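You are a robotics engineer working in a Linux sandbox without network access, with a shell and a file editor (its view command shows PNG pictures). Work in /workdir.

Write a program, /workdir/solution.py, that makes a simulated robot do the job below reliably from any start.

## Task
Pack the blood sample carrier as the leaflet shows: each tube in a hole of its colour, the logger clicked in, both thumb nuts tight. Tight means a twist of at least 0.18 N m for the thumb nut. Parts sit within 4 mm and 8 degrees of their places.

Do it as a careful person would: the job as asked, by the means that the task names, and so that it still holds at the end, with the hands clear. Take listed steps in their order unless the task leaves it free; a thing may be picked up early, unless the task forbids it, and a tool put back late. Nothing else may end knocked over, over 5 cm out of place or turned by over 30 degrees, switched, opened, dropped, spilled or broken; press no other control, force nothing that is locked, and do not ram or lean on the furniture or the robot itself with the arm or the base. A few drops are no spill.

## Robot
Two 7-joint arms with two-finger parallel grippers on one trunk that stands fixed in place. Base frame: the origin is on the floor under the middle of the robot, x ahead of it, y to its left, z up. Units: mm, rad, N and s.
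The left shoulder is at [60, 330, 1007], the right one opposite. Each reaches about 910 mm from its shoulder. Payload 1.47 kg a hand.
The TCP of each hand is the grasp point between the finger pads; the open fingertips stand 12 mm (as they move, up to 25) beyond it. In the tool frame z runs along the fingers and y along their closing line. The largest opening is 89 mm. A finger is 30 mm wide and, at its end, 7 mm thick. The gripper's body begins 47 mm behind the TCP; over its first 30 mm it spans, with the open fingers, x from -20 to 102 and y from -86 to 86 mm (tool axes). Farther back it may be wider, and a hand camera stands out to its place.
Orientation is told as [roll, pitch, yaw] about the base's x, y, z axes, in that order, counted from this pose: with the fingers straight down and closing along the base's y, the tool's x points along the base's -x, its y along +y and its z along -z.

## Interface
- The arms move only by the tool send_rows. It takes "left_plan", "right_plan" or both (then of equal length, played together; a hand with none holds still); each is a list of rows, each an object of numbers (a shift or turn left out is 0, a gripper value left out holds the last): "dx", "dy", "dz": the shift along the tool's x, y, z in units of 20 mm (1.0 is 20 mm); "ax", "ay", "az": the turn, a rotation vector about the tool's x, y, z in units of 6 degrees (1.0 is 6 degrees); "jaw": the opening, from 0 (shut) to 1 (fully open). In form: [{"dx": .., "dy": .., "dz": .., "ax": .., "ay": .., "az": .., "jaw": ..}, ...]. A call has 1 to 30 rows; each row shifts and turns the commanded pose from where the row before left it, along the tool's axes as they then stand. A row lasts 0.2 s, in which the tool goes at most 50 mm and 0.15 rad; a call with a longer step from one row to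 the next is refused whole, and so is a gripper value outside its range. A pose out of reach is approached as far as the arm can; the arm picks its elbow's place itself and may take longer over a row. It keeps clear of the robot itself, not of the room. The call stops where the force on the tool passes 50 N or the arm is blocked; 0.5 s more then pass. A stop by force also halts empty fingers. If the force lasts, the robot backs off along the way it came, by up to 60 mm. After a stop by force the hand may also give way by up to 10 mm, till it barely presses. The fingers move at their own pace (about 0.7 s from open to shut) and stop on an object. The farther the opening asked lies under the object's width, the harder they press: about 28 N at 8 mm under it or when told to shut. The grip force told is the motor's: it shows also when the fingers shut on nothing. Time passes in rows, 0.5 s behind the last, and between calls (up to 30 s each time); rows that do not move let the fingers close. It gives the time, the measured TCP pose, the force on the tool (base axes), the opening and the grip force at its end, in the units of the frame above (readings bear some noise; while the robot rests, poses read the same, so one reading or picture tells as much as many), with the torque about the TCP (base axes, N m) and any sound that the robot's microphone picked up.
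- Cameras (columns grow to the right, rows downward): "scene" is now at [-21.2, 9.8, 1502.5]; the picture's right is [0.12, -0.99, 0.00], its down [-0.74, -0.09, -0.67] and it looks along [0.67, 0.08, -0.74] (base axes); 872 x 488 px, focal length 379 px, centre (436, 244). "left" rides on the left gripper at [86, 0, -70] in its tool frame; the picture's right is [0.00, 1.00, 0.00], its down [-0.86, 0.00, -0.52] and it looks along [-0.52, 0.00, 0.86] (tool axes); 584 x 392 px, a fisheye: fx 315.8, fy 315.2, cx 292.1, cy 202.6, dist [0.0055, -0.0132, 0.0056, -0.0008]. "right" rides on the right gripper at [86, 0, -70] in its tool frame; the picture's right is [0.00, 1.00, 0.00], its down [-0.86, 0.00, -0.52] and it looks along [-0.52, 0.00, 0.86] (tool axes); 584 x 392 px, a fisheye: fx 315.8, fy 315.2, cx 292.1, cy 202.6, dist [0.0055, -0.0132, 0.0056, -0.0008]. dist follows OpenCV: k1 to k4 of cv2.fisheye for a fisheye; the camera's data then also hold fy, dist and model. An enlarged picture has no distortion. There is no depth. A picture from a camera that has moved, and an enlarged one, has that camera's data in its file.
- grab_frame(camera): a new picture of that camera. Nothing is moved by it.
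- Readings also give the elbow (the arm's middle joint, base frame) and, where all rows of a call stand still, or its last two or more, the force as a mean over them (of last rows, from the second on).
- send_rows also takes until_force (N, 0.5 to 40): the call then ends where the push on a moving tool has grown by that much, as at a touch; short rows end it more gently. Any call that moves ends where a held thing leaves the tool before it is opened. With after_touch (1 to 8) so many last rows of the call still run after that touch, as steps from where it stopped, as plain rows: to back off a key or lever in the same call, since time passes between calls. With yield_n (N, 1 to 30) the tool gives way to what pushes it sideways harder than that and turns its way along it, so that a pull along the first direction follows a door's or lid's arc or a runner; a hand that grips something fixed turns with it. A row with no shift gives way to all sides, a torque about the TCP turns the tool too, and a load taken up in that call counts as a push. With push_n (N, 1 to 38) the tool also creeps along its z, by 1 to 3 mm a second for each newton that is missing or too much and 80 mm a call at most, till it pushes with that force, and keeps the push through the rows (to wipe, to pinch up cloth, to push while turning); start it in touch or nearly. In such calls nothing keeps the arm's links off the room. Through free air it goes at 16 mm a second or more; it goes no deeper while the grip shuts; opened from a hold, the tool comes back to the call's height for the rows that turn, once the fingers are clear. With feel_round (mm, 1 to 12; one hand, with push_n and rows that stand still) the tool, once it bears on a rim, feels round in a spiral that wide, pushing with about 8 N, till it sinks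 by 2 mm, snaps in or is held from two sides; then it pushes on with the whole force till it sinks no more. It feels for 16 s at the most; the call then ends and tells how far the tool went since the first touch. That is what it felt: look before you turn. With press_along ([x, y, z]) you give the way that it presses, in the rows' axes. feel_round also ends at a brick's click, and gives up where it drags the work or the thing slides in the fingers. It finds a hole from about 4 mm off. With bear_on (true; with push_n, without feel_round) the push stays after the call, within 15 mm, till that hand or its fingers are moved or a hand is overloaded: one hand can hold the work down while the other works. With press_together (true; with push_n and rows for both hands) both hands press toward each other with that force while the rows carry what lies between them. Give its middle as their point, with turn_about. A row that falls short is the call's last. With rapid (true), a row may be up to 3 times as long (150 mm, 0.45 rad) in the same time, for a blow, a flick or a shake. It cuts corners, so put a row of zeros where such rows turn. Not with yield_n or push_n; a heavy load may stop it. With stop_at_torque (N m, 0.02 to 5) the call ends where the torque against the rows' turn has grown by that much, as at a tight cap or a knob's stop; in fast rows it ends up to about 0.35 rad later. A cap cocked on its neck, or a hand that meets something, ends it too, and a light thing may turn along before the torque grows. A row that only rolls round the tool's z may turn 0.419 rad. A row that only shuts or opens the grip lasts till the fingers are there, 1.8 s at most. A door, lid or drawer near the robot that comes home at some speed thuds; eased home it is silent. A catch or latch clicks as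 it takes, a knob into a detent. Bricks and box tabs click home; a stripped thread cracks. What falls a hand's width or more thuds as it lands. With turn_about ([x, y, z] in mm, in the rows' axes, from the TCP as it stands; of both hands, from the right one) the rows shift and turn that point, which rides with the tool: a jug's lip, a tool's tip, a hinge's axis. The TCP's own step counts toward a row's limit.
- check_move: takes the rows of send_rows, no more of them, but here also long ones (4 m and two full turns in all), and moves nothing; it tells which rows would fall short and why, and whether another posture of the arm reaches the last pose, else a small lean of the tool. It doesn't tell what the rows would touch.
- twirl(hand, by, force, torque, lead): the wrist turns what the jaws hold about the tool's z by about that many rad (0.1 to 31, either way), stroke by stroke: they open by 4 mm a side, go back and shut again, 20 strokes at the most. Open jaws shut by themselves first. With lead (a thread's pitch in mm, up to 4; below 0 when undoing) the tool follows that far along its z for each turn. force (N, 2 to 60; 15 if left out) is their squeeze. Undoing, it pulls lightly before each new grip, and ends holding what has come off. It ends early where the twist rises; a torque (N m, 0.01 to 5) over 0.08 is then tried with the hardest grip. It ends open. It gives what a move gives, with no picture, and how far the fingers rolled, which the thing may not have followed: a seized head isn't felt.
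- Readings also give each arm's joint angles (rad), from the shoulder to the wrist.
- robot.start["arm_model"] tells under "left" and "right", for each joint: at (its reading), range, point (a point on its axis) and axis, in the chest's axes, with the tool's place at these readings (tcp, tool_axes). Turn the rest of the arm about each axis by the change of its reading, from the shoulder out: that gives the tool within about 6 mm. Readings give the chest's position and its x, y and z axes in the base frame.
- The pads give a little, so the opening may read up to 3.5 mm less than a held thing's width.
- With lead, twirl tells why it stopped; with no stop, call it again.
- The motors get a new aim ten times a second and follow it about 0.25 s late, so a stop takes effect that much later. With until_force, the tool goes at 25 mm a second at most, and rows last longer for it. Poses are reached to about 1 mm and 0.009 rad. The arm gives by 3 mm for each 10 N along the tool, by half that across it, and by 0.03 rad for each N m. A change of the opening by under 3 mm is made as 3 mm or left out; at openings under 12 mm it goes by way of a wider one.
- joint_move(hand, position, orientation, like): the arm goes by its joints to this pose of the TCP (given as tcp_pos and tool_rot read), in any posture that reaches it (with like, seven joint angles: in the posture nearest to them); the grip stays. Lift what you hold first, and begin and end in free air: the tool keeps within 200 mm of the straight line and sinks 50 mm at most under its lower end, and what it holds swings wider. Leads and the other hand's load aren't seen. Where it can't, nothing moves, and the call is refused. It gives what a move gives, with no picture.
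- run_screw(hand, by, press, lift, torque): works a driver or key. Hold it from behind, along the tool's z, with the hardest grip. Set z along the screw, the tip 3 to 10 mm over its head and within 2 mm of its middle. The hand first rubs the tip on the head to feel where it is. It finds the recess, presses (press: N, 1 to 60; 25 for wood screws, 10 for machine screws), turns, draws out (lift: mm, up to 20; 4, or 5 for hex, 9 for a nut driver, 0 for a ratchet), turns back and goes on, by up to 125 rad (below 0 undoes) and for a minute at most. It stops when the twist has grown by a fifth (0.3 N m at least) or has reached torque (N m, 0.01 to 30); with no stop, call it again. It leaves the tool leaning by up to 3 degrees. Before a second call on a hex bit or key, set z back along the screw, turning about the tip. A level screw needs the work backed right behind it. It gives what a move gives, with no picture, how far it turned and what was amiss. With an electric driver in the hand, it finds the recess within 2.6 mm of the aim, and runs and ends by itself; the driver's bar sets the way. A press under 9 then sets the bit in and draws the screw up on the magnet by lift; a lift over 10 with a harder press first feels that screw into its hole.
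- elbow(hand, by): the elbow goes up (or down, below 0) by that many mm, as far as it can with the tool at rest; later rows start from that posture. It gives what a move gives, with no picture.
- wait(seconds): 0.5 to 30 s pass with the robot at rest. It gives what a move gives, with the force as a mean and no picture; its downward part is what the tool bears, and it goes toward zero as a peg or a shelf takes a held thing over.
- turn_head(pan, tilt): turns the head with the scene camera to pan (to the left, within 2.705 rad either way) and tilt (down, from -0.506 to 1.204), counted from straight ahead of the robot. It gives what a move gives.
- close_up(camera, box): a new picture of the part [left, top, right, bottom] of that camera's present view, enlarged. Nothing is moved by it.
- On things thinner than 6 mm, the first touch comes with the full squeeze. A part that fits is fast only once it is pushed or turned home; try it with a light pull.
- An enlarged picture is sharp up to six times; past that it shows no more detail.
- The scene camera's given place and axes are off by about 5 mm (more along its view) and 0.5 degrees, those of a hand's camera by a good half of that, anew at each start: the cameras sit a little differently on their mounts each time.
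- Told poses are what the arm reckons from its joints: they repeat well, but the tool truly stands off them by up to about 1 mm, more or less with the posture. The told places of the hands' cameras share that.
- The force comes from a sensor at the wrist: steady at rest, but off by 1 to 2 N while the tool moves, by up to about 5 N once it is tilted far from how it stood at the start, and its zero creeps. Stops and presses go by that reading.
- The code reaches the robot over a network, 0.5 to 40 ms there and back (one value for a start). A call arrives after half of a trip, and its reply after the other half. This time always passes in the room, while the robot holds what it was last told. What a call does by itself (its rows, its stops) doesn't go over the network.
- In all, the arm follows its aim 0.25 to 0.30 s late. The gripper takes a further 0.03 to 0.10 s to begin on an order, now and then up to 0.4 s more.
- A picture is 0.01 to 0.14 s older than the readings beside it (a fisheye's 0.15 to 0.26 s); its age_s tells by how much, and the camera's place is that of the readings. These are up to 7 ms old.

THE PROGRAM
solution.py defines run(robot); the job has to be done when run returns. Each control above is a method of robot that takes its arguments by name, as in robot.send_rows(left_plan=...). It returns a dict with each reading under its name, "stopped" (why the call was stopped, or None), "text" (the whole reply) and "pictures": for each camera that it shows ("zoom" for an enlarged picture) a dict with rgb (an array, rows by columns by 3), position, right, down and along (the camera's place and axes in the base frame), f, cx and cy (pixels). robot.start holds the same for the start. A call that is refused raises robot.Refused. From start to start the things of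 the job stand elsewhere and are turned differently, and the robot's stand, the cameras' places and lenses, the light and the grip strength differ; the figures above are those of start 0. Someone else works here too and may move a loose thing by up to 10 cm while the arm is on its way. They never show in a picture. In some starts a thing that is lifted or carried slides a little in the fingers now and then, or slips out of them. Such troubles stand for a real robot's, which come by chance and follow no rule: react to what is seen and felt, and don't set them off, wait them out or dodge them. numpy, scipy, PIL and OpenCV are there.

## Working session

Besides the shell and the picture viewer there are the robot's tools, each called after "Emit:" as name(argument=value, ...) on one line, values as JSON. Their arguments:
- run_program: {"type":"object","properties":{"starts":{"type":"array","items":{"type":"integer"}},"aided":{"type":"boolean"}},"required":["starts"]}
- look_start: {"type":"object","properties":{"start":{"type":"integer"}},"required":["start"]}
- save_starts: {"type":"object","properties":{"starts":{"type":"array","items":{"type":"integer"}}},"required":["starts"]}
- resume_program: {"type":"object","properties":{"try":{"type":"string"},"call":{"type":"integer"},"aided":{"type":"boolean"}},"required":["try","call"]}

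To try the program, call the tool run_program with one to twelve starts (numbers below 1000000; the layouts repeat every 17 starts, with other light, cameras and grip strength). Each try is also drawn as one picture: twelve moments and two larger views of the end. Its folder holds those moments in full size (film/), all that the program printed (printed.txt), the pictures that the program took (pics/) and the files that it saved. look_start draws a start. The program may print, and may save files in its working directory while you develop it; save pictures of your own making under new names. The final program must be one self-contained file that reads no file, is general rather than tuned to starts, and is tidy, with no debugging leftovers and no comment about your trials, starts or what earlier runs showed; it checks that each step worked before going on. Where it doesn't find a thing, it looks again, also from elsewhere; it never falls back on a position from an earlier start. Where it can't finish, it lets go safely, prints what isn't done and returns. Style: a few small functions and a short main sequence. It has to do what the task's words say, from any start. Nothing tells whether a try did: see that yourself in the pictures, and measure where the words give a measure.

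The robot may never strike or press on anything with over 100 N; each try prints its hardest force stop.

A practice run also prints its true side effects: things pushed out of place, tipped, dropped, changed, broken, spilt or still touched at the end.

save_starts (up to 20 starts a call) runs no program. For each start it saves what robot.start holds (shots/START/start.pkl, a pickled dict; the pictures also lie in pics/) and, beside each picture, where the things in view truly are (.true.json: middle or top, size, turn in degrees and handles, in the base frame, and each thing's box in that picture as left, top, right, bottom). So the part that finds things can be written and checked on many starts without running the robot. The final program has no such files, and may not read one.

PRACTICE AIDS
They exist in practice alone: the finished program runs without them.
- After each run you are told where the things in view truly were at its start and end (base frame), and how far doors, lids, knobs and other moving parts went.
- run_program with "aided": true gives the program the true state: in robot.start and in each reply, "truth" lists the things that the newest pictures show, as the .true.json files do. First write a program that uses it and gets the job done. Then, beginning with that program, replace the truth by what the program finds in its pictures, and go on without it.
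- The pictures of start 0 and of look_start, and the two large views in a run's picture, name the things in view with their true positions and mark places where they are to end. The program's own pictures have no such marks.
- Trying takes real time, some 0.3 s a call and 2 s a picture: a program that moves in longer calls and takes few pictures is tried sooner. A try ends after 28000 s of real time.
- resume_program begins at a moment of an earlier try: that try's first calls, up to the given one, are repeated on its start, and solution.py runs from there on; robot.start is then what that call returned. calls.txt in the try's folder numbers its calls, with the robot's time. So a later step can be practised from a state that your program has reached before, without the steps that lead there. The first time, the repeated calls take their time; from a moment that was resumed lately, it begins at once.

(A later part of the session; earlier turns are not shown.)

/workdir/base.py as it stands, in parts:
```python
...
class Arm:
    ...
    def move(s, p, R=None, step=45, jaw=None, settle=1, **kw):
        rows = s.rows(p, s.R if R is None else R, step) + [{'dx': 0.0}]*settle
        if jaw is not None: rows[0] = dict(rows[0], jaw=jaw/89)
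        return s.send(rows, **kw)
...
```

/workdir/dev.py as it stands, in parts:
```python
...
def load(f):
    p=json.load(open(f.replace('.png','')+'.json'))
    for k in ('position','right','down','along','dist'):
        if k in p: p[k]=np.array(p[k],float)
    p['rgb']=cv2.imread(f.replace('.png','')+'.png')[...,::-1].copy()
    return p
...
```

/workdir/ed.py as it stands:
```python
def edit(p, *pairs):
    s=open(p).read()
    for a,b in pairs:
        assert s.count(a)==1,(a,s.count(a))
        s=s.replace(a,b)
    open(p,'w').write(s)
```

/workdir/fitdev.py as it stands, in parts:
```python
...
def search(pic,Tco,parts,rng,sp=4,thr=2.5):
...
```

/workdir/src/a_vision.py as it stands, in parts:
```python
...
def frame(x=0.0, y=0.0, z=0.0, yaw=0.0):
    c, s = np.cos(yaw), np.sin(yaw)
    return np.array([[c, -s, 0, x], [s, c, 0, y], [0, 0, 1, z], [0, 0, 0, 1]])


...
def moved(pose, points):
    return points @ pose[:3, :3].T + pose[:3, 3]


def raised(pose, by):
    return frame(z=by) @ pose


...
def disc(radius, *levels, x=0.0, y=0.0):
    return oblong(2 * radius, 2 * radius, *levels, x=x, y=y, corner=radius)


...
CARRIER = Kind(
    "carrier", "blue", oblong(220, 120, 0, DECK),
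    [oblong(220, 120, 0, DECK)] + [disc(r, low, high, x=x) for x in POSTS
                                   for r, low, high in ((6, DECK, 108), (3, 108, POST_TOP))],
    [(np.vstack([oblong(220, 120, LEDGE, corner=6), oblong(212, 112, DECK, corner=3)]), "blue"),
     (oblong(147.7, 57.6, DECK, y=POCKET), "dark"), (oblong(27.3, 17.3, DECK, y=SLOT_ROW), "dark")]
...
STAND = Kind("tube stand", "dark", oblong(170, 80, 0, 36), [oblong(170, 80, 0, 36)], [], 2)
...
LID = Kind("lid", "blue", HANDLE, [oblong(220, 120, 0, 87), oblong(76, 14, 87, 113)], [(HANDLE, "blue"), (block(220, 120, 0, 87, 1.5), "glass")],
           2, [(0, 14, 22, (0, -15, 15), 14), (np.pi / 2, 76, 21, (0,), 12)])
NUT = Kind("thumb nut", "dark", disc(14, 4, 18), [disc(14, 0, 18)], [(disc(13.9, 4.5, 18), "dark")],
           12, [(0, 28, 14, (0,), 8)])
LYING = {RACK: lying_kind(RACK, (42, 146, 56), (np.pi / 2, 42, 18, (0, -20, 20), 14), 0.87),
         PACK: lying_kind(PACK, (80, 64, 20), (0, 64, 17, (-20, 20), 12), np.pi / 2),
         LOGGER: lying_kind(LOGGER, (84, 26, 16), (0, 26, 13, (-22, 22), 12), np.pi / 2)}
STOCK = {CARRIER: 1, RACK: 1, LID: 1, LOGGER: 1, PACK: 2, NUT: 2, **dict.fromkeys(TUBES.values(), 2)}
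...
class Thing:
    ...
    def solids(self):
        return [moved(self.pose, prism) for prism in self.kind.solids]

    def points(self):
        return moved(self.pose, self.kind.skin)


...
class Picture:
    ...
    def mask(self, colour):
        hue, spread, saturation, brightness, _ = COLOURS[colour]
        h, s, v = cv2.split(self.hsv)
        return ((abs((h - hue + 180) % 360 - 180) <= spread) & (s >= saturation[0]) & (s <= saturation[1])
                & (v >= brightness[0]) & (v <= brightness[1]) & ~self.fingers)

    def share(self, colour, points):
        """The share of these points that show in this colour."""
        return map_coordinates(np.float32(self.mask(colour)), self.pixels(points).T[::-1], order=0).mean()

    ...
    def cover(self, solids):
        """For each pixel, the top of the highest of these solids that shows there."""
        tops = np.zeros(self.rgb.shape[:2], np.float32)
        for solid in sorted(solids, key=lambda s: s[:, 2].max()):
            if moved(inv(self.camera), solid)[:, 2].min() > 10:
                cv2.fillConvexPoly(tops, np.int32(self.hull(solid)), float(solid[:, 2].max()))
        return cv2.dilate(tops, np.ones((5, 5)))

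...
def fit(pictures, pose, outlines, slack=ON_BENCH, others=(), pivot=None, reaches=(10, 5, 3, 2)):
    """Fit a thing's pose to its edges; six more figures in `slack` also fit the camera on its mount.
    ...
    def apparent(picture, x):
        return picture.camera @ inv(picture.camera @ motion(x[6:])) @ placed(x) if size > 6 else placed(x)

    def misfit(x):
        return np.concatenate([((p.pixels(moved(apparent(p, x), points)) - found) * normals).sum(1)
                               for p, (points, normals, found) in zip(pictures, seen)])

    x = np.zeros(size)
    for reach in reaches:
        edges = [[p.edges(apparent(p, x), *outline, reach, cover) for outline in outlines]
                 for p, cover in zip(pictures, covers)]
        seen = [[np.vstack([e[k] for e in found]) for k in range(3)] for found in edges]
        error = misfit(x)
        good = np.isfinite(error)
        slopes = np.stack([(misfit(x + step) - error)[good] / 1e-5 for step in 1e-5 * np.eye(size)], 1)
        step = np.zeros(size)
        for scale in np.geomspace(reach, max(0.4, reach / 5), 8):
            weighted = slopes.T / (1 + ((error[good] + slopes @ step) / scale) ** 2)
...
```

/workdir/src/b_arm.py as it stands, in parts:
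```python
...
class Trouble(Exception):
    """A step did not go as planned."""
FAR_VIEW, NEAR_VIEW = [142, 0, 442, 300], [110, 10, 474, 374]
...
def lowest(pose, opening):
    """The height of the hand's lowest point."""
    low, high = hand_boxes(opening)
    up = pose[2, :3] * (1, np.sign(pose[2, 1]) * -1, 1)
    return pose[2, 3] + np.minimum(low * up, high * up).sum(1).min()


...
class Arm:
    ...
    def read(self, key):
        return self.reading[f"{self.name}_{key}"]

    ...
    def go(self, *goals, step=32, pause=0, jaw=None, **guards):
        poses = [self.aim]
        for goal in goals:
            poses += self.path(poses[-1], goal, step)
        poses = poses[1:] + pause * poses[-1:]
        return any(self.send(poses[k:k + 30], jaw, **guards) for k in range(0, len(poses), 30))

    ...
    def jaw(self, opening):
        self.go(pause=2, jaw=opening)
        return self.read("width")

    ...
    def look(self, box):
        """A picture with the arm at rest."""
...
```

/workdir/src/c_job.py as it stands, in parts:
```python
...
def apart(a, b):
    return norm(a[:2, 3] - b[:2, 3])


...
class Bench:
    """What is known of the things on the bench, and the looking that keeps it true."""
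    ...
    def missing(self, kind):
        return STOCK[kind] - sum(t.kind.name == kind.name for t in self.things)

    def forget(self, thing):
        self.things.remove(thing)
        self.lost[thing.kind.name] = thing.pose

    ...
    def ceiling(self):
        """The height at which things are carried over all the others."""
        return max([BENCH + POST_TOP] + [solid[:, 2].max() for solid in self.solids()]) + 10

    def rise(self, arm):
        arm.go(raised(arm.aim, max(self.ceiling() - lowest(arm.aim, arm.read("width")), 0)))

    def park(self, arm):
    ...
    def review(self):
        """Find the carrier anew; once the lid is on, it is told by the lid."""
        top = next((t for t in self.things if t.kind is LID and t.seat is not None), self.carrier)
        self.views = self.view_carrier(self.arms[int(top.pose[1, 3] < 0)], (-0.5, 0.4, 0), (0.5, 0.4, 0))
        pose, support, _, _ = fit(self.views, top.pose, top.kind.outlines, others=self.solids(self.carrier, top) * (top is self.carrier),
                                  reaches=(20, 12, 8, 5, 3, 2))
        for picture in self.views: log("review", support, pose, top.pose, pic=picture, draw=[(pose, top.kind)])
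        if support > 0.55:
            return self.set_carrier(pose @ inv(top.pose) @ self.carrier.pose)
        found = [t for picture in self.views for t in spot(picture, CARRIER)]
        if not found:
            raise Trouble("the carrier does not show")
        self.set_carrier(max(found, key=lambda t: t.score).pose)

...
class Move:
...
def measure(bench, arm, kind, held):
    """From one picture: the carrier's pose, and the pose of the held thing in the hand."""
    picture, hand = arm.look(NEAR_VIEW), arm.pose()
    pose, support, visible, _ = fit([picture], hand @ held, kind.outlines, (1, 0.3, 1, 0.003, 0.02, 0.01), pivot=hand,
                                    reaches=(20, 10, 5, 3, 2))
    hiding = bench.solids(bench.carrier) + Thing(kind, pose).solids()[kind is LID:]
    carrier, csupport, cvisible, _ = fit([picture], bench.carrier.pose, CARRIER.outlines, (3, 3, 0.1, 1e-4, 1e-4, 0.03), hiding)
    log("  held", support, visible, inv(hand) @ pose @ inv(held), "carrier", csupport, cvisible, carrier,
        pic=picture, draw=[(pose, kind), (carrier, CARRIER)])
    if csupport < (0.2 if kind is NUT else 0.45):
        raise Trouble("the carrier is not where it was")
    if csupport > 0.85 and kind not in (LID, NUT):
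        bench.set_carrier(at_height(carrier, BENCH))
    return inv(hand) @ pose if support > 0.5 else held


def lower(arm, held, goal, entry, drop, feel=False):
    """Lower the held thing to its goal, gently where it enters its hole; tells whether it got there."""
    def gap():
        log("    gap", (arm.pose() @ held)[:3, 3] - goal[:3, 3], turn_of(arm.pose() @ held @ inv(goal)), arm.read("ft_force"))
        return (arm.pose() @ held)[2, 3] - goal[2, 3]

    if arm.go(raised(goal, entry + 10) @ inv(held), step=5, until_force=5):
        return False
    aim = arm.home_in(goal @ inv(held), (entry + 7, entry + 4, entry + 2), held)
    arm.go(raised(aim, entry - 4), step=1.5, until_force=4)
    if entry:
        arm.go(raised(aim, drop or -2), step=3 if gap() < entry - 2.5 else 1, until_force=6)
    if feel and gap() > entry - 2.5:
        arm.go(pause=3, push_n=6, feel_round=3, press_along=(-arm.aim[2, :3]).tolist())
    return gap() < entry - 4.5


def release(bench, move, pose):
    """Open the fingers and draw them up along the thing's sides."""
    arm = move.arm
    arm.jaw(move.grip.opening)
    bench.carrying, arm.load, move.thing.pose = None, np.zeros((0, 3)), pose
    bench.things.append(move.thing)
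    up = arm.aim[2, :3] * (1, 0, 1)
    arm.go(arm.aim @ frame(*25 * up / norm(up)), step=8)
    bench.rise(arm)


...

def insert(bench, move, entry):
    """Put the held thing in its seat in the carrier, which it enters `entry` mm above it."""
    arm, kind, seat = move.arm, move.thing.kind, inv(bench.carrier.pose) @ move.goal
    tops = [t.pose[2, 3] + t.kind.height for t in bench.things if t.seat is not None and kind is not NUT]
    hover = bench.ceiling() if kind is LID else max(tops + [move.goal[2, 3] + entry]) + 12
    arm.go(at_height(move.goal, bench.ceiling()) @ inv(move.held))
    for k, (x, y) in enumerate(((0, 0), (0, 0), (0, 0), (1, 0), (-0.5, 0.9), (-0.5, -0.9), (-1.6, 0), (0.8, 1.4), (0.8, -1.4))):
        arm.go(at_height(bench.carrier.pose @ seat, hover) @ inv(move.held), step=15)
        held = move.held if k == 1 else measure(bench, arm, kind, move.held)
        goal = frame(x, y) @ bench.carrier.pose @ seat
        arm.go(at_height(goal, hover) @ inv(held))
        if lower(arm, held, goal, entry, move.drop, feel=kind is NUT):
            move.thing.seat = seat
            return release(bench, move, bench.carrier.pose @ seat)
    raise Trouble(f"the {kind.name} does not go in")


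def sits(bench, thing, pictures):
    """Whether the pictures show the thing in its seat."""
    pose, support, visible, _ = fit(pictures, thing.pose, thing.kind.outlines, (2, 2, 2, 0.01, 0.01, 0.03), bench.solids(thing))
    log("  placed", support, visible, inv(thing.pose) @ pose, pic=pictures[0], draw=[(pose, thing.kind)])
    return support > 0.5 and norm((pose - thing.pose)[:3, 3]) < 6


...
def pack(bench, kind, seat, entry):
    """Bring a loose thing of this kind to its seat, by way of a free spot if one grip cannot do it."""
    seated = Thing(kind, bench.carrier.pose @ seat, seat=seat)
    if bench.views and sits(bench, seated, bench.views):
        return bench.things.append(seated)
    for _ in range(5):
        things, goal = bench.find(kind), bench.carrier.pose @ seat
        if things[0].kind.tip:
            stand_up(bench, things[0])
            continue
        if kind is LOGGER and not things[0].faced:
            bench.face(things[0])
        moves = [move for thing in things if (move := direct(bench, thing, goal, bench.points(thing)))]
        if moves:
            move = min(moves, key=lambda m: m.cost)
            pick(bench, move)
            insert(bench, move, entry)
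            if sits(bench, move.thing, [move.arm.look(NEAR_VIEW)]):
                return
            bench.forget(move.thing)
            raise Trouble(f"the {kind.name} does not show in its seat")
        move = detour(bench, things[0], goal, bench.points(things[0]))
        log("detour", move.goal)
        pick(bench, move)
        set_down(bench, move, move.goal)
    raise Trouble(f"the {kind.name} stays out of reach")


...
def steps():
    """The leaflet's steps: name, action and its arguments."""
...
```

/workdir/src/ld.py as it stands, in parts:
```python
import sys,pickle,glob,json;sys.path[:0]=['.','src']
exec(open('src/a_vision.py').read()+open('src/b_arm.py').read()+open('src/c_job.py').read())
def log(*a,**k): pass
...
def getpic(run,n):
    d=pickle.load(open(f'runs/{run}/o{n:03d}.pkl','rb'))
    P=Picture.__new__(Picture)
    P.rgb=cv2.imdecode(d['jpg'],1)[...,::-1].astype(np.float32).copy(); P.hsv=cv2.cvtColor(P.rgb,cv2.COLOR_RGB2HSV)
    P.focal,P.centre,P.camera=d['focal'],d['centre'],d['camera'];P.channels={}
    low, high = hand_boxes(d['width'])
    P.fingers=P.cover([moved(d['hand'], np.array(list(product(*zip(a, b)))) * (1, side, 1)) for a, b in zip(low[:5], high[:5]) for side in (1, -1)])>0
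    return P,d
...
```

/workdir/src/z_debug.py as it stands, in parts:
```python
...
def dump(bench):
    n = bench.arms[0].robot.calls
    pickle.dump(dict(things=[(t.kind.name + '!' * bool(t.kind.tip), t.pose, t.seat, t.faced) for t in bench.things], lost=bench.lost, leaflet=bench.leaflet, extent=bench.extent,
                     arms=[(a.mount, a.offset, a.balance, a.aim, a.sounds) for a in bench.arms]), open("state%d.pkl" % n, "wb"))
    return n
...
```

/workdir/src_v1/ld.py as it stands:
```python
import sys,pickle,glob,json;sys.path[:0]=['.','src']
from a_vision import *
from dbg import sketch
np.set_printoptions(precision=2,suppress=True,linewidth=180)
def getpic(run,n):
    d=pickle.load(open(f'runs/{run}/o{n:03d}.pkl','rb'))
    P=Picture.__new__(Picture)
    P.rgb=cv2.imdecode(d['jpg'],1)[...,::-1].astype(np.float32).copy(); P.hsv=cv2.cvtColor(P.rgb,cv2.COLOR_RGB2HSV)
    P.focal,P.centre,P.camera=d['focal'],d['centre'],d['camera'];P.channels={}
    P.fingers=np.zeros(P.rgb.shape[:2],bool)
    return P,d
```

View /workdir/m.png

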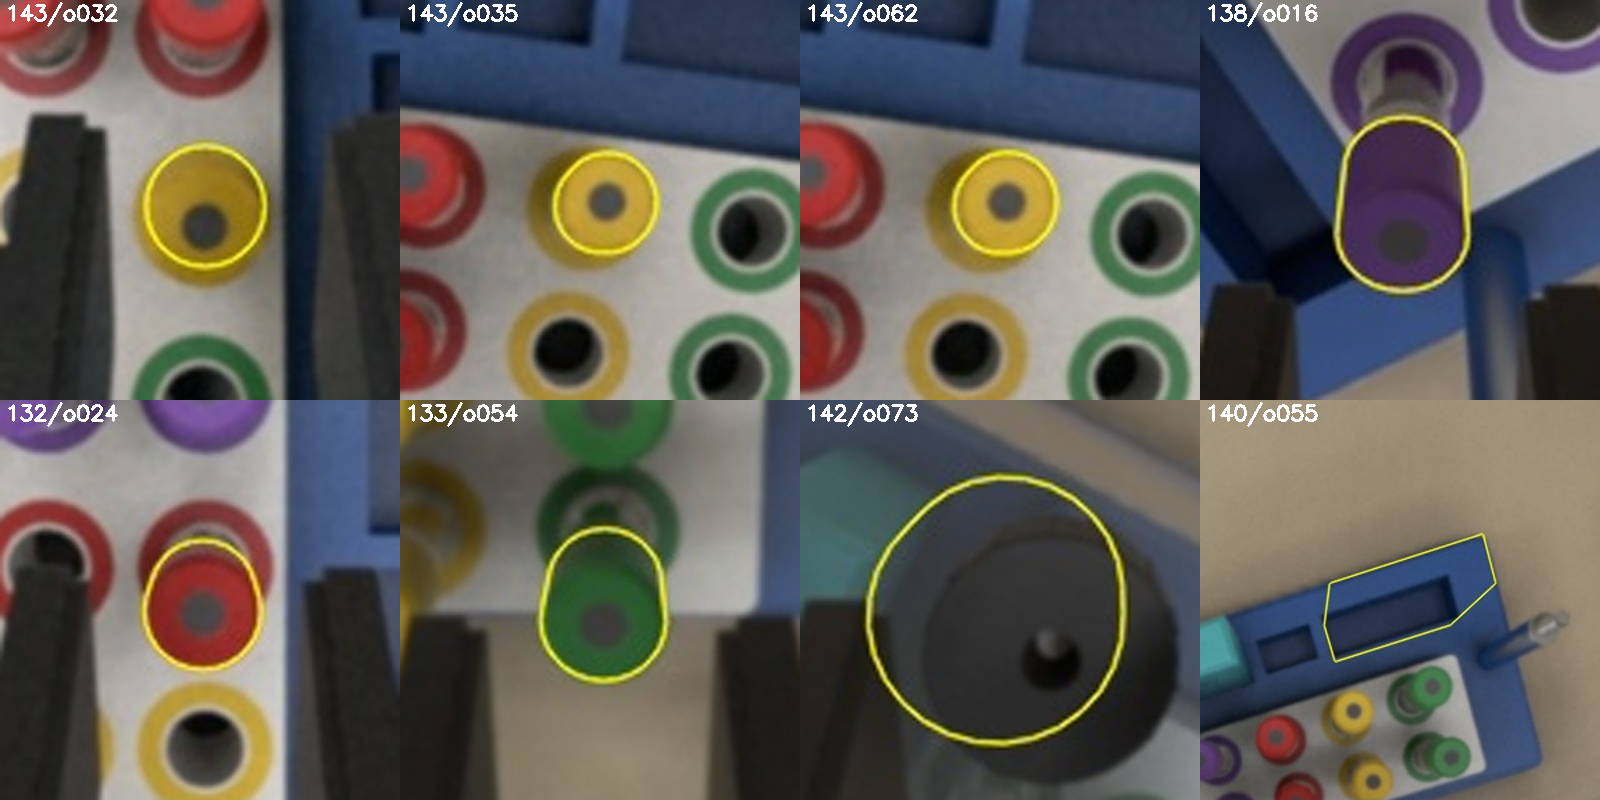

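```bash
cd /workdir && cp -r src src_v4 && cat > src/t_sits.py <<'E'
exec(open('src/ld.py').read())
import re
kinds = {k.name + '!' * bool(k.tip): k for k in [*STOCK, STAND, *LYING.values()]}
def fill(P, kind, pose, others):
    area = (P.cover([moved(pose, kind.blob)]) > 0)
    area = cv2.erode(np.uint8(area), np.ones((7,7)))>0
    area &= ~P.fingers & (P.cover(others) < moved(pose, kind.blob)[:,2].mean())
    return (P.mask(kind.colour)&area).sum()/max(area.sum(),30)
out=[]
packs=[s for s in steps() if s[1] is pack]
for run in sys.argv[2:]:
    L=open(f'runs/{run}/log.txt').read().split('\n')
    marks=[(i,int(l.split()[-1])) for i,l in enumerate(L) if l.startswith('#####')]
    for (i,c),(j,c2) in zip(marks,marks[1:]):
        seg=L[i:j]
        if any('TROUBLE' in l for l in seg): continue
        pl=[l for l in seg if l.startswith('  placed')]
        if not pl: continue
        n=int(pl[-1].split('#')[-1]); P,d=getpic(run,n)
        S=pickle.load(open(f'runs/{run}/state{c2}.pkl','rb'))
        things=[Thing(kinds[k],p,seat=s) for k,p,s,f in S['things']]
        car=[t for t in things if t.kind is CARRIER][0]
        me=min((t for t in things if t.kind.name==d['draw'][0][1]),key=lambda t:apart(t.pose,d['draw'][0][0]))
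        sol=lambda *but:[s for t in things if t not in but for s in t.solids()[t.kind is LID:]]
        def ev(kind,pose0,oth,tag):
            pose,sup,vis,_=fit([P],pose0,kind.outlines,(2,2,2,.01,.01,.03),oth)
            out.append((tag,kind.name,sup,vis,fill(P,kind,pose,oth),norm((pose-pose0)[:3,3]),run,n))
        ev(me.kind,me.pose,sol(me),'yes')
        ev(me.kind,raised(me.pose,20),sol(me),'high')
        nseated=sum(t.seat is not None for t in things)
        for s in packs[nseated:nseated+2]:
            if (s[2] is NUT)==(me.kind in (NUT,LID)): ev(s[2],car.pose@s[3],sol(),'no')
pickle.dump(out,open(sys.argv[1],'wb'))
E
(python3 src/t_sits.py /tmp/s1.pkl $(cd runs; ls -d 056_* | grep -v 137) &  python3 src/t_sits.py /tmp/s2.pkl $(cd runs; ls -d 045_*) ; wait); python3 - <<'E'
import pickle,numpy as np
o=pickle.load(open('/tmp/s1.pkl','rb'))+pickle.load(open('/tmp/s2.pkl','rb'))
for k in sorted({r[1] for r in o}):
    for tag in ('yes','no','high'):
        a=np.array([r[2:6] for r in o if r[:2]==(tag,k)])
        if len(a): print(k,tag,len(a),'sup',np.percentile(a[:,0],[0,5,50,95,100]).round(2),'fill',np.percentile(a[:,2],[0,5,50,95,100]).round(2),'sum',np.percentile(a[:,0]+a[:,2],[0,100]).round(2),'vis',a[:,1].min().round(2))
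E
```

```text
cool pack yes 46 sup [0.95 0.96 1.   1.   1.  ] fill [0.83 0.87 0.92 0.95 0.98] sum [1.81 1.95] vis 0.61
cool pack no 92 sup [0.   0.   0.   0.39 0.51] fill [0. 0. 0. 0. 0.] sum [0.   0.51] vis 0.0
cool pack high 46 sup [0.2  0.22 0.41 0.51 0.57] fill [0.64 0.67 0.78 0.87 0.95] sum [1.   1.48] vis 0.66
green tube yes 46 sup [0.62 0.7  0.83 0.93 1.  ] fill [0.75 0.77 0.82 0.87 0.87] sum [1.48 1.84] vis 0.94
green tube no 92 sup [0.   0.06 0.14 0.56 0.95] fill [0.   0.04 0.13 0.37 0.42] sum [0.   1.37] vis 0.0
green tube high 46 sup [0.2  0.28 0.38 0.68 0.74] fill [0.37 0.42 0.49 0.76 0.79] sum [0.59 1.5 ] vis 1.0
lid yes 22 sup [0.76 0.77 0.88 0.96 0.99] fill [0.95 0.96 0.98 0.99 1.  ] sum [1.73 1.98] vis 0.58
lid no 45 sup [0.04 0.04 0.1  0.14 0.34] fill [0.   0.   0.   0.04 0.23] sum [0.04 0.36] vis 0.19
lid high 22 sup [0.16 0.17 0.3  0.47 0.49] fill [0.38 0.4  0.58 0.86 0.96] sum [0.73 1.43] vis 0.59
logger yes 22 sup [0.9  0.93 0.99 1.   1.  ] fill [0.02 0.06 0.75 0.93 0.95] sum [1.02 1.93] vis 0.54
logger no 46 sup [0.   0.03 0.1  0.21 0.24] fill [0. 0. 0. 0. 0.] sum [0.   0.24] vis 0.22
logger high 22 sup [0.38 0.4  0.54 0.68 0.71] fill [0.01 0.07 0.68 0.85 0.86] sum [0.45 1.51] vis 0.6
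purple tube yes 46 sup [0.58 0.63 0.84 1.   1.  ] fill [0.78 0.81 0.86 0.88 0.89] sum [1.45 1.86] vis 0.87
purple tube no 69 sup [0.   0.04 0.14 0.45 0.69] fill [0.   0.   0.07 0.41 0.43] sum [0.   1.12] vis 0.22
purple tube high 46 sup [0.2  0.22 0.3  0.45 0.7 ] fill [0.29 0.31 0.41 0.69 0.83] sum [0.48 1.52] vis 0.95
rack yes 23 sup [0.99 0.99 1.   1.   1.  ] fill [0.54 0.55 0.57 0.58 0.59] sum [1.53 1.59] vis 1.0
rack high 23 sup [0.14 0.22 1.   1.   1.  ] fill [0.46 0.5  0.57 0.58 0.59] sum [0.6  1.59] vis 0.98
red tube yes 46 sup [0.69 0.73 0.91 1.   1.  ] fill [0.81 0.85 0.87 0.9  0.9 ] sum [1.49 1.9 ] vis 1.0
red tube no 92 sup [0.   0.06 0.14 0.3  0.5 ] fill [0.   0.05 0.12 0.23 0.34] sum [0.   0.73] vis 0.0
red tube high 46 sup [0.22 0.24 0.39 0.74 0.84] fill [0.36 0.4  0.47 0.77 0.79] sum [0.59 1.56] vis 1.0
thumb nut yes 44 sup [0.84 0.86 0.96 1.   1.  ] fill [0.94 0.95 0.98 0.99 1.  ] sum [1.8 2. ] vis 0.95
thumb nut no 66 sup [0.   0.   0.04 0.22 0.57] fill [0.   0.   0.01 0.5  0.76] sum [0.   1.33] vis 0.0
thumb nut high 44 sup [0.13 0.16 0.37 0.47 0.5 ] fill [0.43 0.5  0.69 0.89 0.9 ] sum [0.59 1.34] vis 0.97
yellow tube yes 46 sup [0.66 0.7  0.86 1.   1.  ] fill [0.74 0.83 0.87 0.89 0.89] sum [1.43 1.88] vis 1.0
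yellow tube no 92 sup [0.   0.08 0.18 0.49 0.85] fill [0.   0.04 0.12 0.38 0.98] sum [0.   1.48] vis 0.0
yellow tube high 46 sup [0.26 0.3  0.45 0.78 1.  ] fill [0.29 0.41 0.5  0.8  0.88] sum [0.66 1.88] vis 0.97
```

```bash
cd /workdir && python3 - <<'E'
import pickle,numpy as np
o=pickle.load(open('/tmp/s1.pkl','rb'))+pickle.load(open('/tmp/s2.pkl','rb'))
for r in o:
    if (r[0]=='no' and (r[2]+r[4]>0.85)) or (r[0]=='yes' and r[2]+r[4]<1.5): print(r[0],r[1],np.round(r[2:6],2),*r[6:])
E
```

```text
no purple tube [0.54 0.97 0.35 5.88] 056_start132 16
yes red tube [0.69 1.   0.81 0.91] 056_start132 24
yes yellow tube [0.69 1.   0.74 0.49] 056_start132 32
no green tube [0.95 0.68 0.42 7.29] 056_start132 36
yes logger [1.   0.54 0.02 1.94] 056_start132 57
no green tube [0.61 1.   0.33 6.51] 056_start133 46
yes logger [1.   0.66 0.43 2.82] 056_start133 67
no thumb nut [0.57 0.53 0.76 3.5 ] 056_start135 61
no purple tube [0.69 1.   0.43 6.02] 056_start136 12
no purple tube [0.62 1.   0.43 6.15] 056_start136 12
yes purple tube [0.58 0.87 0.87 0.77] 056_start138 16
no yellow tube [0.44 1.   0.44 6.07] 056_start138 28
yes logger [1.   0.61 0.05 0.91] 056_start138 57
no yellow tube [0.61 1.   0.35 6.87] 045_start120 28
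no green tube [0.58 1.   0.34 6.05] 045_start120 36
no yellow tube [0.56 1.   0.41 5.96] 045_start121 28
no green tube [0.62 1.   0.4  5.64] 045_start121 32
no green tube [0.61 1.   0.36 6.52] 045_start121 36
no yellow tube [0.53 1.   0.37 6.06] 045_start123 26
no yellow tube [0.5  0.2  0.98 5.69] 045_start126 32
no green tube [0.5 1.  0.4 6.6] 045_start126 32
yes purple tube [0.59 1.   0.88 1.02] 045_start128 16
yes logger [1.   0.73 0.48 2.77] 045_start128 57
no yellow tube [0.85 0.67 0.43 7.06] 045_start129 26
no green tube [0.55 1.   0.34 5.62] 045_start129 38
yes green tube [0.62 1.   0.86 1.13] 045_start129 42
no thumb nut [0.45 0.6  0.68 5.  ] 045_start129 63
no purple tube [0.49 1.   0.42 6.14] 045_start130 12
no green tube [0.55 1.   0.35 4.87] 045_start130 45
yes logger [1.   0.66 0.32 1.72] 045_start130 66
```

```bash
cd /workdir && grep -n "return gap" src_v*/c_job.py; python3 - <<'E'
import glob,re,numpy as np,collections
E={'rack':20,'tube':34,'pack':20,'logger':20,'lid':18,'nut':9}
R=collections.defaultdict(list)
for f in sorted(glob.glob('runs/04[05]_*/log.txt')+glob.glob('runs/056_*/log.txt')):
    k=None;g=[];held=False
    for l in open(f):
        if l.startswith('=='):
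            k=[x for x in E if x in l][0]; drop=int(re.search(r'drop (\d+)',l)[1]); held=False
        if l.startswith('    gap'): g.append(float(re.search(r'\[(.*?)\]',l)[1].split()[2]))
        elif g and not l.startswith('   >>'):
            if held: R[k].append((g[0]>E[k]-2.5,g[-1]-drop,g,f[5:17]))
            g=[]
        if l.startswith('  held'): held=True
for k,v in R.items():
    print(k,len(v),'free end-drop',np.percentile([x[1] for x in v if not x[0]],[0,50,95,100]).round(1))
    for x in v:
        if x[0] and k!='nut' or x[1]>4: print('    ',x)
E
```

```text
src_v2/c_job.py:284:    return gap() < drop + 3
src_v3/c_job.py:309:    return gap() < entry - 4.5
src_v4/c_job.py:333:    return gap() < entry - 4.5
rack 36 free end-drop [-0.5  0.4  1.   4.1]
     (True, 11.9, [19.7, 11.9], '056_start137')
     (False, 4.1, [15.7, 4.1], '056_start143')
tube 283 free end-drop [-15.8   0.1   1.    3.6]
     (True, -0.0, [31.6, 31.6, 29.7, -0.0], '040_start108')
     (True, 25.8, [32.9, 25.8], '056_start137')
     (True, 20.9, [33.5, 31.1, 29.8, 20.9], '056_start137')
pack 70 free end-drop [-1.   0.9  1.7  2.7]
     (True, 0.1, [18.6, 18.6, 15.9, 0.1], '040_start115')
     (True, 1.0, [18.0, 1.0], '056_start132')
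     (True, 0.9, [18.0, 0.9], '056_start139')
logger 39 free end-drop [-0.8  0.7 11.1 12.2]
     (True, -0.40000000000000036, [18.7, 18.7, 16.3, 6.6], '040_start109')
     (False, 5.5, [15.7, 5.5], '040_start113')
     (True, 1.5, [17.7, 17.7, 15.5, 1.5], '040_start115')
     (True, 0.09999999999999964, [18.5, 18.5, 15.9, 13.1], '040_start119')
     (False, 12.2, [15.4, 10.1, 15.6, 12.2], '045_start121')
     (False, 11.1, [15.5, 11.1], '045_start121')
     (False, 11.2, [15.7, 11.2], '045_start121')
     (True, 30.2, [30.0, 30.2], '045_start121')
     (True, 31.9, [31.2, 31.9], '045_start121')
     (True, 0.6999999999999993, [18.7, 17.4, 15.8, 13.7], '056_start135')
     (True, -0.40000000000000036, [19.0, 12.6], '056_start136')
     (True, 1.1, [18.7, 17.9, 15.9, 1.1], '056_start142')
lid 34 free end-drop [-1.  -0.1  6.3  6.6]
     (False, 6.3, [14.3, 6.3], '040_start111')
     (False, 6.0, [15.3, 6.0], '040_start118')
     (True, 0.5, [15.8, 13.1, 13.8, 0.5], '045_start123')
     (False, 6.6, [14.2, 6.6], '045_start126')
     (True, 6.2, [19.3, 19.6, 13.8, 6.2], '056_start135')
     (True, -0.2, [22.8, 22.8, 14.2, -0.2], '056_start136')
     (True, -0.5, [17.1, -0.5], '056_start138')
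     (False, 6.2, [13.6, 6.2], '056_start140')
nut 103 free end-drop [-1.2 -0.4  0.3  0.4]
     (True, 17.0, [16.5, 16.3, 18.0, 17.0], '040_start112')
     (True, 16.6, [16.6, 16.6], '040_start112')
     (True, 15.8, [15.8, 15.8], '040_start112')
     (True, 15.4, [15.3, 15.4], '040_start112')
     (True, 15.5, [15.7, 15.5], '040_start112')
     (True, 16.0, [16.2, 16.0], '040_start112')
     (True, 15.6, [15.8, 15.6], '040_start112')
     (True, 15.9, [16.1, 15.9], '040_start112')
     (True, 17.9, [17.5, 17.0, 18.1, 17.9], '040_start112')
     (True, 17.4, [17.4, 17.4], '040_start112')
     (True, 17.3, [17.6, 17.3], '040_start112')
     (True, 16.6, [16.6, 16.6], '040_start112')
     (True, 16.4, [16.6, 16.4], '040_start112')
     (True, 16.5, [16.4, 16.5], '040_start112')
     (True, 15.9, [16.2, 15.9], '040_start112')
     (True, 16.7, [17.0, 16.7], '040_start112')
     (True, 17.0, [17.1, 16.9, 17.2, 17.0], '040_start112')
     (True, 16.1, [16.5, 16.1], '040_start112')
     (True, 16.2, [16.3, 16.2], '040_start112')
     (True, 15.4, [15.7, 15.4], '040_start112')
     (True, 15.4, [15.5, 15.4], '040_start112')
     (True, 15.3, [15.3, 15.3], '040_start112')
     (True, 15.2, [15.4, 15.2], '040_start112')
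     (True, 15.3, [15.6, 15.3], '040_start112')
     (True, 17.3, [17.4, 17.2, 17.2, 17.3], '040_start112')
     (True, 16.7, [16.8, 16.7], '040_start112')
     (True, 16.3, [16.4, 16.3], '040_start112')
     (True, 16.3, [16.4, 16.3], '040_start112')
     (True, 16.4, [16.7, 16.4], '040_start112')
     (True, 15.7, [15.8, 15.7], '040_start112')
     (True, 16.1, [16.0, 16.1], '040_start112')
     (True, 15.8, [15.8, 15.8], '040_start112')
```

```bash
cd /workdir && for r in 040_start111 040_start118 045_start126 056_start135 056_start140 056_start136; do echo $r; sed -n '/put on the lid/,/put on a thumb/p' runs/$r/log.txt | grep -v "^#####\|  at " | cut -c1-170; done; grep -h -A12 "^== lid" runs/056*/log.txt | grep placed | cut -c1-90
```

```text
040_start111
== lid right 1.98 width 76 lean 30.00 drop 0 [-0.5 0.0 0.1 1.7 0.1 1.2 -0.4] 
  gripped 76.10 27.40 <0.0 0.1 -1.0|0.2 -0.2 0.3> 
  held 0.81 0.41 <0.4 0.0 0.1|0.1 -1.2 -0.1> carrier 0.94 0.24 <696.6 102.0 740.0|-0.0 -0.0 -68.9> #60
    gap [0.4 0.0 14.3] [0.001 0.004 -0.003] [0.4, 0.4, -2.8] 
    gap [0.2 0.1 6.3] [-0.000 0.005 -0.003] [0.7, 0.2, -2.9] 
  placed 0.91 0.86 <0.8 0.8 -0.2|0.3 -0.1 -0.1> #61
040_start118
== lid right 3.53 width 76 lean 40.00 drop 0 [-0.5 0.0 0.1 1.7 0.1 1.2 -0.4] 
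  gripped 75.90 25.30 <0.0 -0.1 -0.1|0.3 0.0 0.1> 
  held 0.74 0.41 <1.7 0.0 -5.3|-0.0 0.5 0.1> carrier 0.98 0.19 <724.5 94.7 740.0|0.0 0.0 -99.0> #60
    gap [-1.0 0.7 15.3] [-0.001 0.006 -0.005] [-4.1, -0.2, -2.6] 
    gap [-0.4 0.4 6.0] [0.000 0.001 -0.005] [-2.7, 0.7, -2.7] 
  placed 0.93 0.85 <-0.2 1.4 -0.6|0.1 0.1 -0.3> #61
045_start126
== lid right 1.57 width 76 lean 20.00 drop 0 [0.3 1.0 0.3 0.8 -0.3 1.2 0.3] 
  gripped 75.90 27.40 <0.3 -0.7 -0.6|0.1 -0.1 0.3> 
  held 0.93 0.53 <-0.7 -0.2 1.2|0.0 0.7 -0.1> carrier 0.94 0.31 <696.9 -25.5 740.0|-0.0 -0.0 -108.6> #60
    gap [0.2 0.7 14.2] [-0.004 0.000 0.001] [-0.7, 0.3, -2.0] 
    gap [0.5 0.4 6.6] [-0.005 -0.002 0.001] [-0.8, 0.3, -2.0] 
  placed 0.81 0.88 <-0.4 -0.4 -0.9|0.5 -0.2 0.1> #61
056_start135
== lid right 3.56 width 76 lean 40.00 drop 0 [-0.5 0.1 0.1 1.7 0.1 1.2 -0.4] 
  gripped 76.00 26.70 <0.1 0.4 0.1|-0.1 0.1 0.4> 
  held 0.82 0.40 <-1.8 -0.0 -3.2|-0.2 3.2 0.0> carrier 1.00 0.19 <724.4 94.3 740.0|0.0 -0.0 -99.0> #60
    gap [0.5 1.4 19.3] [0.006 -0.006 -0.008] [-1.1, -0.6, -3.2] 
    gap [0.8 1.1 19.6] [0.000 -0.005 -0.003] [-0.8, -0.7, -2.0] 
    gap [-0.2 -0.2 13.8] [-0.004 -0.003 -0.003] [-0.5, -1.0, -4.3] 
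    gap [-0.5 0.6 6.2] [0.003 0.001 -0.001] [-1.1, -1.4, -4.3] 
  placed 0.91 0.84 <0.1 -1.4 -0.8|-0.1 0.1 -0.2> #61
056_start140
== lid right 1.02 width 76 lean 10.00 drop 0 [0.4 1.0 0.2 0.8 -0.2 1.3 0.2] 
  gripped 76.00 26.50 <-0.2 -0.3 -0.2|0.1 -0.3 -0.0> 
  held 0.73 0.52 <-1.0 -0.1 0.7|-0.0 0.6 -0.0> carrier 0.93 0.30 <665.1 -26.2 740.0|-0.0 0.0 -84.2> #71
    gap [0.3 -0.7 13.6] [-0.003 -0.004 -0.002] [0.3, -0.4, -3.1] 
    gap [0.4 -0.4 6.2] [-0.003 -0.005 -0.002] [-0.1, -0.3, -3.0] 
  placed 0.95 0.62 <-0.9 -0.5 -0.2|0.4 0.0 -0.6> #72
056_start136
== lid left 3.44 width 76 lean 40.00 drop 0 [0.1 1.0 0.5 0.9 -0.5 1.1 0.3] 
  gripped 76.00 26.90 <0.0 -0.1 -0.2|0.0 0.0 0.2> 
  held 0.91 0.39 <1.4 -0.0 -5.1|-0.0 0.1 -0.5> carrier 0.98 0.20 <731.8 100.5 740.0|0.0 -0.0 -106.4> #62
    gap [0.3 -0.9 22.8] [-0.005 0.001 -0.006] [-0.4, -0.2, -1.4] 
    gap [0.4 -1.1 22.8] [-0.005 0.001 -0.006] [-0.3, -0.2, -1.1] 
    gap [0.5 -0.5 14.2] [-0.007 0.000 -0.005] [-0.5, -0.1, -2.6] 
    gap [0.5 -0.1 -0.2] [-0.002 -0.005 -0.009] [-0.7, -0.4, -0.5] 
  placed 0.93 0.85 <-0.6 0.5 -0.6|0.1 -0.0 0.0> #63
  placed 0.97 0.68 <-0.0 0.5 -0.7|0.3 -0.2 0.0> #61
  placed 0.91 0.88 <-0.3 0.9 -0.8|0.6 -0.1 -0.3> #71
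  placed 0.93 0.71 <-0.0 -0.4 -0.6|-0.1 -0.1 -0.2> #63
  placed 0.91 0.84 <0.1 -1.4 -0.8|-0.1 0.1 -0.2> #61
  placed 0.93 0.85 <-0.6 0.5 -0.6|0.1 -0.0 0.0> #63
  placed 0.77 0.76 <1.9 -0.3 -2.3|-0.3 -1.2 0.1> #61
  placed 0.86 0.87 <-0.2 0.2 -0.9|0.5 0.1 -0.1> #61
  placed 0.95 0.62 <-0.9 -0.5 -0.2|0.4 0.0 -0.6> #72
  placed 0.88 0.71 <-0.3 -0.1 0.2|0.5 -0.2 0.3> #70
  placed 0.78 0.83 <0.1 0.2 -0.5|0.5 -0.0 0.0> #65
  placed 0.80 0.88 <0.7 -0.0 -1.3|0.5 -0.1 0.0> #91
```

```bash
cd /workdir && cat ed.py && python3 - <<'E'
from ed import edit
edit('src/c_job.py',
('''    arm.go(raised(aim, entry - 4), step=1.5, until_force=4)
    if entry:
        arm.go(raised(aim, drop or -2), step=3 if gap() < entry - 2.5 else 1, until_force=6)
''','''    arm.go(raised(aim, entry - 4), step=1.5, until_force=4)
    caught = gap() > entry - 2.5        # on the rim, a thing may tip in the fingers: then it must go all the way
    if entry:
        arm.go(raised(aim, drop or -2), step=1 if caught else 3, until_force=6)
'''),
("    return gap() < entry - 4.5\n","    return gap() < (drop + 4 if caught else entry - 4.5)\n"),
('''def sits(bench, thing, pictures):
    """Whether the pictures show the thing in its seat."""
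    pose, support, visible, _ = fit(pictures, thing.pose, thing.kind.outlines, (2, 2, 2, 0.01, 0.01, 0.03), bench.solids(thing))
    log("  placed", support, visible, inv(thing.pose) @ pose, pic=pictures[0], draw=[(pose, thing.kind)])
    return support > 0.5 and norm((pose - thing.pose)[:3, 3]) < 6
''','''def sits(bench, kind, seat, entry, pictures):
    """Whether the pictures show a thing in this seat; takes note of it, also where it has stuck on the rim."""
    home, others = bench.carrier.pose @ seat, bench.solids()
    pose, support, _, _ = fit(pictures, home, kind.outlines, (2, 2, 2, 0.01, 0.01, 0.03), others)
    stuck, rival, _, _ = fit(pictures, raised(home, entry), kind.outlines, (4, 4, 8, 0.1, 0.1, 0.1), others, reaches=WIDE)
    if kind.base:       # a tube's outline is lost against the ring of its colour, so it is told by its top
        support, rival = np.mean([p.share(kind.colour, moved(pose, disc(5.5, kind.height))) for p in pictures]), 0
    log("  placed", support, inv(home) @ pose, "rival", rival, inv(home) @ stuck, pic=pictures[0], draw=[(pose, kind)])
    if rival > max(support + 0.15, 0.75) and stuck[2, 3] > home[2, 3] + 5:
        bench.things.append(Thing(kind, stuck, faced=True))
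    elif support > 0.65 and norm((pose - home)[:3, 3]) < 4.5:
        bench.things.append(Thing(kind, home, seat=seat))
        return True
    return False
'''),
('''    seated = Thing(kind, bench.carrier.pose @ seat, seat=seat)
    if bench.views and sits(bench, seated, bench.views):
        return bench.things.append(seated)
''','''    if bench.views and bench.missing(kind) and sits(bench, kind, seat, entry, bench.views):
        return
'''),
('''            insert(bench, move, entry)
            if sits(bench, move.thing, [move.arm.look(NEAR_VIEW)]):
                return
            bench.forget(move.thing)
            raise Trouble(f"the {kind.name} does not show in its seat")
''','''            insert(bench, move, entry)
            if sits(bench, kind, seat, entry, [move.arm.look(NEAR_VIEW)]):
                return
            raise Trouble(f"the {kind.name} does not show in its seat")
'''),
)
E
grep -n "reaches=" src/*.py | grep -v "^src/t\|^src/y" | cut -c1-160; grep -n "release(\|\.seat\b" src/c_job.py | cut -c1-170
```

```text
def edit(p, *pairs):
    s=open(p).read()
    for a,b in pairs:
        assert s.count(a)==1,(a,s.count(a))
        s=s.replace(a,b)
    open(p,'w').write(s)
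src/a_vision.py:270:def fit(pictures, pose, outlines, slack=ON_BENCH, others=(), pivot=None, reaches=(10, 5, 3, 2)):
src/c_job.py:162:                                  reaches=(20, 12, 8, 5, 3, 2))
src/c_job.py:176:                                      self.solids(self.carrier), reaches=(20, 12, 8, 5, 3, 2))
src/c_job.py:278:                                        bench.solids(thing), reaches=(20, 10, 5, 3, 2))
src/c_job.py:307:                                    reaches=(20, 10, 5, 3, 2))
src/c_job.py:377:    stuck, rival, _, _ = fit(pictures, raised(home, entry), kind.outlines, (4, 4, 8, 0.1, 0.1, 0.1), others, reaches=WIDE)
src/c_job.py:495:    pose, support, visible, _ = fit([picture], nut.pose, NUT.outlines, (9, 9, 0.01, 1e-4, 1e-4, 1e-5), reaches=(40, 20, 10, 5, 3, 2))
44:        return [t for t in self.things if t.kind is kind and t.seat is None]
97:        for thing in [t for t in self.things if t.seat is None and t.kind not in (STAND, CARRIER)]:
123:        tubes = np.array([t.pose[:2, 3] for t in self.things if t.kind.base and t.seat is None])
142:            if thing.seat is not None:
143:                thing.pose = pose @ thing.seat
159:        top = next((t for t in self.things if t.kind is LID and t.seat is not None), self.carrier)
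337:def release(bench, move, pose):
353:    release(bench, move, pose)
359:    tops = [t.pose[2, 3] + t.kind.height for t in bench.things if t.seat is not None and kind is not NUT]
368:            move.thing.seat = seat
369:            return release(bench, move, bench.carrier.pose @ seat)
480:            clear = clearance(raised(hand, THREAD_FOOT - nut.seat[2, 3]), grip.opening, points) > 2.5
507:    nut = next(t for t in bench.things if t.kind is NUT and t.seat is not None and abs(t.seat[0, 3] - x) < 1)
513:        return max(nut.seat[2, 3] - (headings[0] - heading) * PITCH / (2 * np.pi), THREAD_FOOT)
523:        arm.send([frame(*axis, BENCH + nut.seat[2, 3], heading) @ grip.pose for heading in back])
534:        nut.seat, last = at_height(nut.seat, level(sum(arm.bearing(arm.pose())))), felt()
540:        log("  stroke", squeeze, last[2], nut.seat[2, 3], force, first[:2], last[:2], axis, *trace)
545:        snug = twist > 0.1 and nut.seat[2, 3] < THREAD_FOOT + 1.5
```

```bash
cd /workdir && python3 - <<'E'
from ed import edit
edit('src/a_vision.py',
("pivot=None, reaches=(10, 5, 3, 2)):","pivot=None, search=10):"),
("    for reach in reaches:\n","    for reach in [pixels for pixels in (40, 20, 14, 10, 5, 3, 2) if pixels <= search]:\n"))
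edit('src/c_job.py',
('''        pose, support, _, _ = fit(self.views, top.pose, top.kind.outlines, others=self.solids(self.carrier, top) * (top is self.carrier),
                                  reaches=(20, 12, 8, 5, 3, 2))
''','''        others = self.solids(top) if top is self.carrier else []
        pose, support, _, _ = fit(self.views, top.pose, top.kind.outlines, others=others, search=20)
'''),
("self.solids(self.carrier), reaches=(20, 12, 8, 5, 3, 2))","self.solids(self.carrier), search=20)"),
("bench.solids(thing), reaches=(20, 10, 5, 3, 2))","bench.solids(thing), search=20)"),
(''' pivot=hand,
                                    reaches=(20, 10, 5, 3, 2))''',''' pivot=hand, search=20)'''),
("reaches=WIDE","search=20"),
("reaches=(40, 20, 10, 5, 3, 2)","search=40"),
('''    def rise(self, arm):
        arm.go(raised(arm.aim, max(self.ceiling() - lowest(arm.aim, arm.read("width")), 0)))
''','''    def rise(self, arm, height=0):
        arm.go(raised(arm.aim, max(max(self.ceiling(), height) - lowest(arm.aim, arm.read("width")), 0)))
'''),
('''    arm = move.arm
    arm.jaw(move.grip.opening)
    bench.carrying, arm.load, move.thing.pose = None, np.zeros((0, 3)), pose
    bench.things.append(move.thing)
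    up = arm.aim[2, :3] * (1, 0, 1)
    arm.go(arm.aim @ frame(*25 * up / norm(up)), step=8)
    bench.rise(arm)
''','''    arm, thing = move.arm, move.thing
    arm.jaw(move.grip.opening)
    bench.carrying, arm.load = None, np.zeros((0, 3))
    thing.pose = bench.lost[thing.kind.name] = pose
    up = arm.aim[2, :3] * (1, 0, 1)
    arm.go(arm.aim @ frame(*25 * up / norm(up)), step=8)
    bench.rise(arm, thing.points()[:, 2].max() + 10)
'''),
('''    release(bench, move, pose)

''','''    release(bench, move, pose)
    bench.things.append(move.thing)

'''),
('''            move.thing.seat = seat
''',''),
)
E
cat > src/t_sits2.py <<'E'
exec(open('src/ld.py').read())
kinds = {k.name + '!' * bool(k.tip): k for k in [*STOCK, STAND, *LYING.values()]}
out=[];last=[]
def log(*a,**k): last[:]=a
packs=[s for s in steps() if s[1] is pack]
for run in sys.argv[2:]:
    L=open(f'runs/{run}/log.txt').read().split('\n')
    marks=[(i,int(l.split()[-1])) for i,l in enumerate(L) if l.startswith('#####')]
    for (i,c),(j,c2) in zip(marks,marks[1:]):
        seg=L[i:j]
        if any('TROUBLE' in l for l in seg): continue
        pl=[l for l in seg if l.startswith('  placed')]
        if not pl: continue
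        n=int(pl[-1].split('#')[-1]); P,d=getpic(run,n)
        S=pickle.load(open(f'runs/{run}/state{c2}.pkl','rb'))
        things=[Thing(kinds[k],p,seat=s) for k,p,s,f in S['things']]
        car=[t for t in things if t.kind is CARRIER][0]
        me=min((t for t in things if t.kind.name==d['draw'][0][1]),key=lambda t:apart(t.pose,d['draw'][0][0]))
        def ev(kind,seat,entry,but,tag):
            b=Bench.__new__(Bench); b.things=[t for t in things if t is not but]; b.carrier=car; k=len(b.things)
            r=sits(b,kind,seat,entry,[P]); r='sits' if r else 'stuck' if len(b.things)>k else 'none'
            out.append((tag,kind.name,r,last[1],norm(last[2][:3,3]),last[4],last[5][2,3],run,n))
        nseated=sum(t.seat is not None for t in things); e=packs[nseated-1][4]
        ev(me.kind,me.seat,e,me,'yes')
        ev(me.kind,raised(me.seat,-e),e,me,'high')
        for s in packs[nseated:nseated+2]:
            if (s[2] is NUT)==(me.kind in (NUT,LID)): ev(*s[2:],None,'no')
pickle.dump(out,open(sys.argv[1],'wb'))
E
(python3 src/t_sits2.py /tmp/s1.pkl $(cd runs; ls -d 056_*) &  python3 src/t_sits2.py /tmp/s2.pkl $(cd runs; ls -d 045_*) ; wait); cat > /tmp/r.py <<'E'
import pickle,numpy as np,collections
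o=pickle.load(open('/tmp/s1.pkl','rb'))+pickle.load(open('/tmp/s2.pkl','rb'))
for k in sorted({r[1] for r in o}):
    for tag in ('yes','no','high'):
        a=np.array([r[3:7] for r in o if r[:2]==(tag,k)])
        if len(a): print(k,tag,dict(collections.Counter(r[2] for r in o if r[:2]==(tag,k))),'sup',np.percentile(a[:,0],[0,5,50,95,100]).round(2),'shift',a[:,1].max().round(1),'rival',np.percentile(a[:,2],[0,50,100]).round(2))
for r in o:
    if (r[0],r[2]) in (('yes','none'),('yes','stuck'),('no','sits'),('no','stuck')): print(r[:3],np.round(r[3:7],2),r[7:])
E
python3 /tmp/r.py
```

```text
cool pack yes {'sits': 46} sup [0.95 0.96 1.   1.   1.  ] shift 2.5 rival [0.27 0.99 1.  ]
cool pack no {'none': 92} sup [0.   0.   0.   0.39 0.51] shift 5.0 rival [0.   0.04 0.64]
cool pack high {'none': 6, 'stuck': 40} sup [0.19 0.25 0.73 0.89 0.98] shift 19.2 rival [0.95 1.   1.  ]
green tube yes {'sits': 46} sup [1. 1. 1. 1. 1.] shift 1.7 rival [0. 0. 0.]
green tube no {'none': 92} sup [0.   0.   0.09 0.3  0.38] shift 7.3 rival [0. 0. 0.]
green tube high {'sits': 32, 'none': 14} sup [0.44 0.5  0.72 1.   1.  ] shift 5.4 rival [0. 0. 0.]
lid yes {'sits': 22} sup [0.76 0.77 0.88 0.96 0.99] shift 3.0 rival [0.2  0.79 0.99]
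lid no {'none': 45} sup [0.04 0.04 0.1  0.14 0.34] shift 6.9 rival [0.06 0.32 0.56]
lid high {'stuck': 20, 'none': 2} sup [0.13 0.15 0.25 0.67 0.67] shift 13.7 rival [0.75 0.88 0.99]
logger yes {'sits': 22} sup [0.9  0.93 0.99 1.   1.  ] shift 3.0 rival [0.95 1.   1.  ]
logger no {'none': 46} sup [0.   0.03 0.1  0.21 0.24] shift 5.0 rival [0.07 0.41 0.72]
logger high {'stuck': 22} sup [0.13 0.21 0.37 0.58 0.59] shift 2.1 rival [0.95 1.   1.  ]
purple tube yes {'sits': 47} sup [1. 1. 1. 1. 1.] shift 4.2 rival [0. 0. 0.]
purple tube no {'none': 72} sup [0.   0.   0.   0.34 0.38] shift 6.8 rival [0. 0. 0.]
purple tube high {'sits': 24, 'none': 23} sup [0.38 0.45 0.75 1.   1.  ] shift 5.5 rival [0. 0. 0.]
rack yes {'sits': 23, 'stuck': 1} sup [0.65 0.99 1.   1.   1.  ] shift 3.8 rival [0.43 1.   1.  ]
rack high {'none': 23, 'stuck': 1} sup [0.17 0.96 1.   1.   1.  ] shift 20.2 rival [0.98 1.   1.  ]
red tube yes {'sits': 46} sup [1. 1. 1. 1. 1.] shift 2.6 rival [0. 0. 0.]
red tube no {'none': 93} sup [0.   0.   0.   0.31 0.34] shift 4.7 rival [0. 0. 0.]
red tube high {'none': 19, 'sits': 27} sup [0.38 0.44 0.97 1.   1.  ] shift 5.9 rival [0. 0. 0.]
thumb nut yes {'sits': 44} sup [0.84 0.86 0.96 1.   1.  ] shift 1.7 rival [0.87 0.97 1.  ]
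thumb nut no {'none': 66} sup [0.   0.   0.04 0.22 0.57] shift 5.0 rival [0.  0.1 0.5]
thumb nut high {'none': 38, 'stuck': 6} sup [0.2  0.31 0.93 0.98 0.98] shift 8.8 rival [0.87 0.97 1.  ]
yellow tube yes {'sits': 46} sup [1. 1. 1. 1. 1.] shift 1.6 rival [0. 0. 0.]
yellow tube no {'none': 92} sup [0.   0.   0.09 0.31 0.41] shift 7.1 rival [0. 0. 0.]
yellow tube high {'none': 13, 'sits': 33} sup [0.38 0.5  0.83 1.   1.  ] shift 5.9 rival [0. 0. 0.]
('yes', 'rack', 'stuck') [0.65 3.78 1.   9.35] ('056_start137', 12)
```

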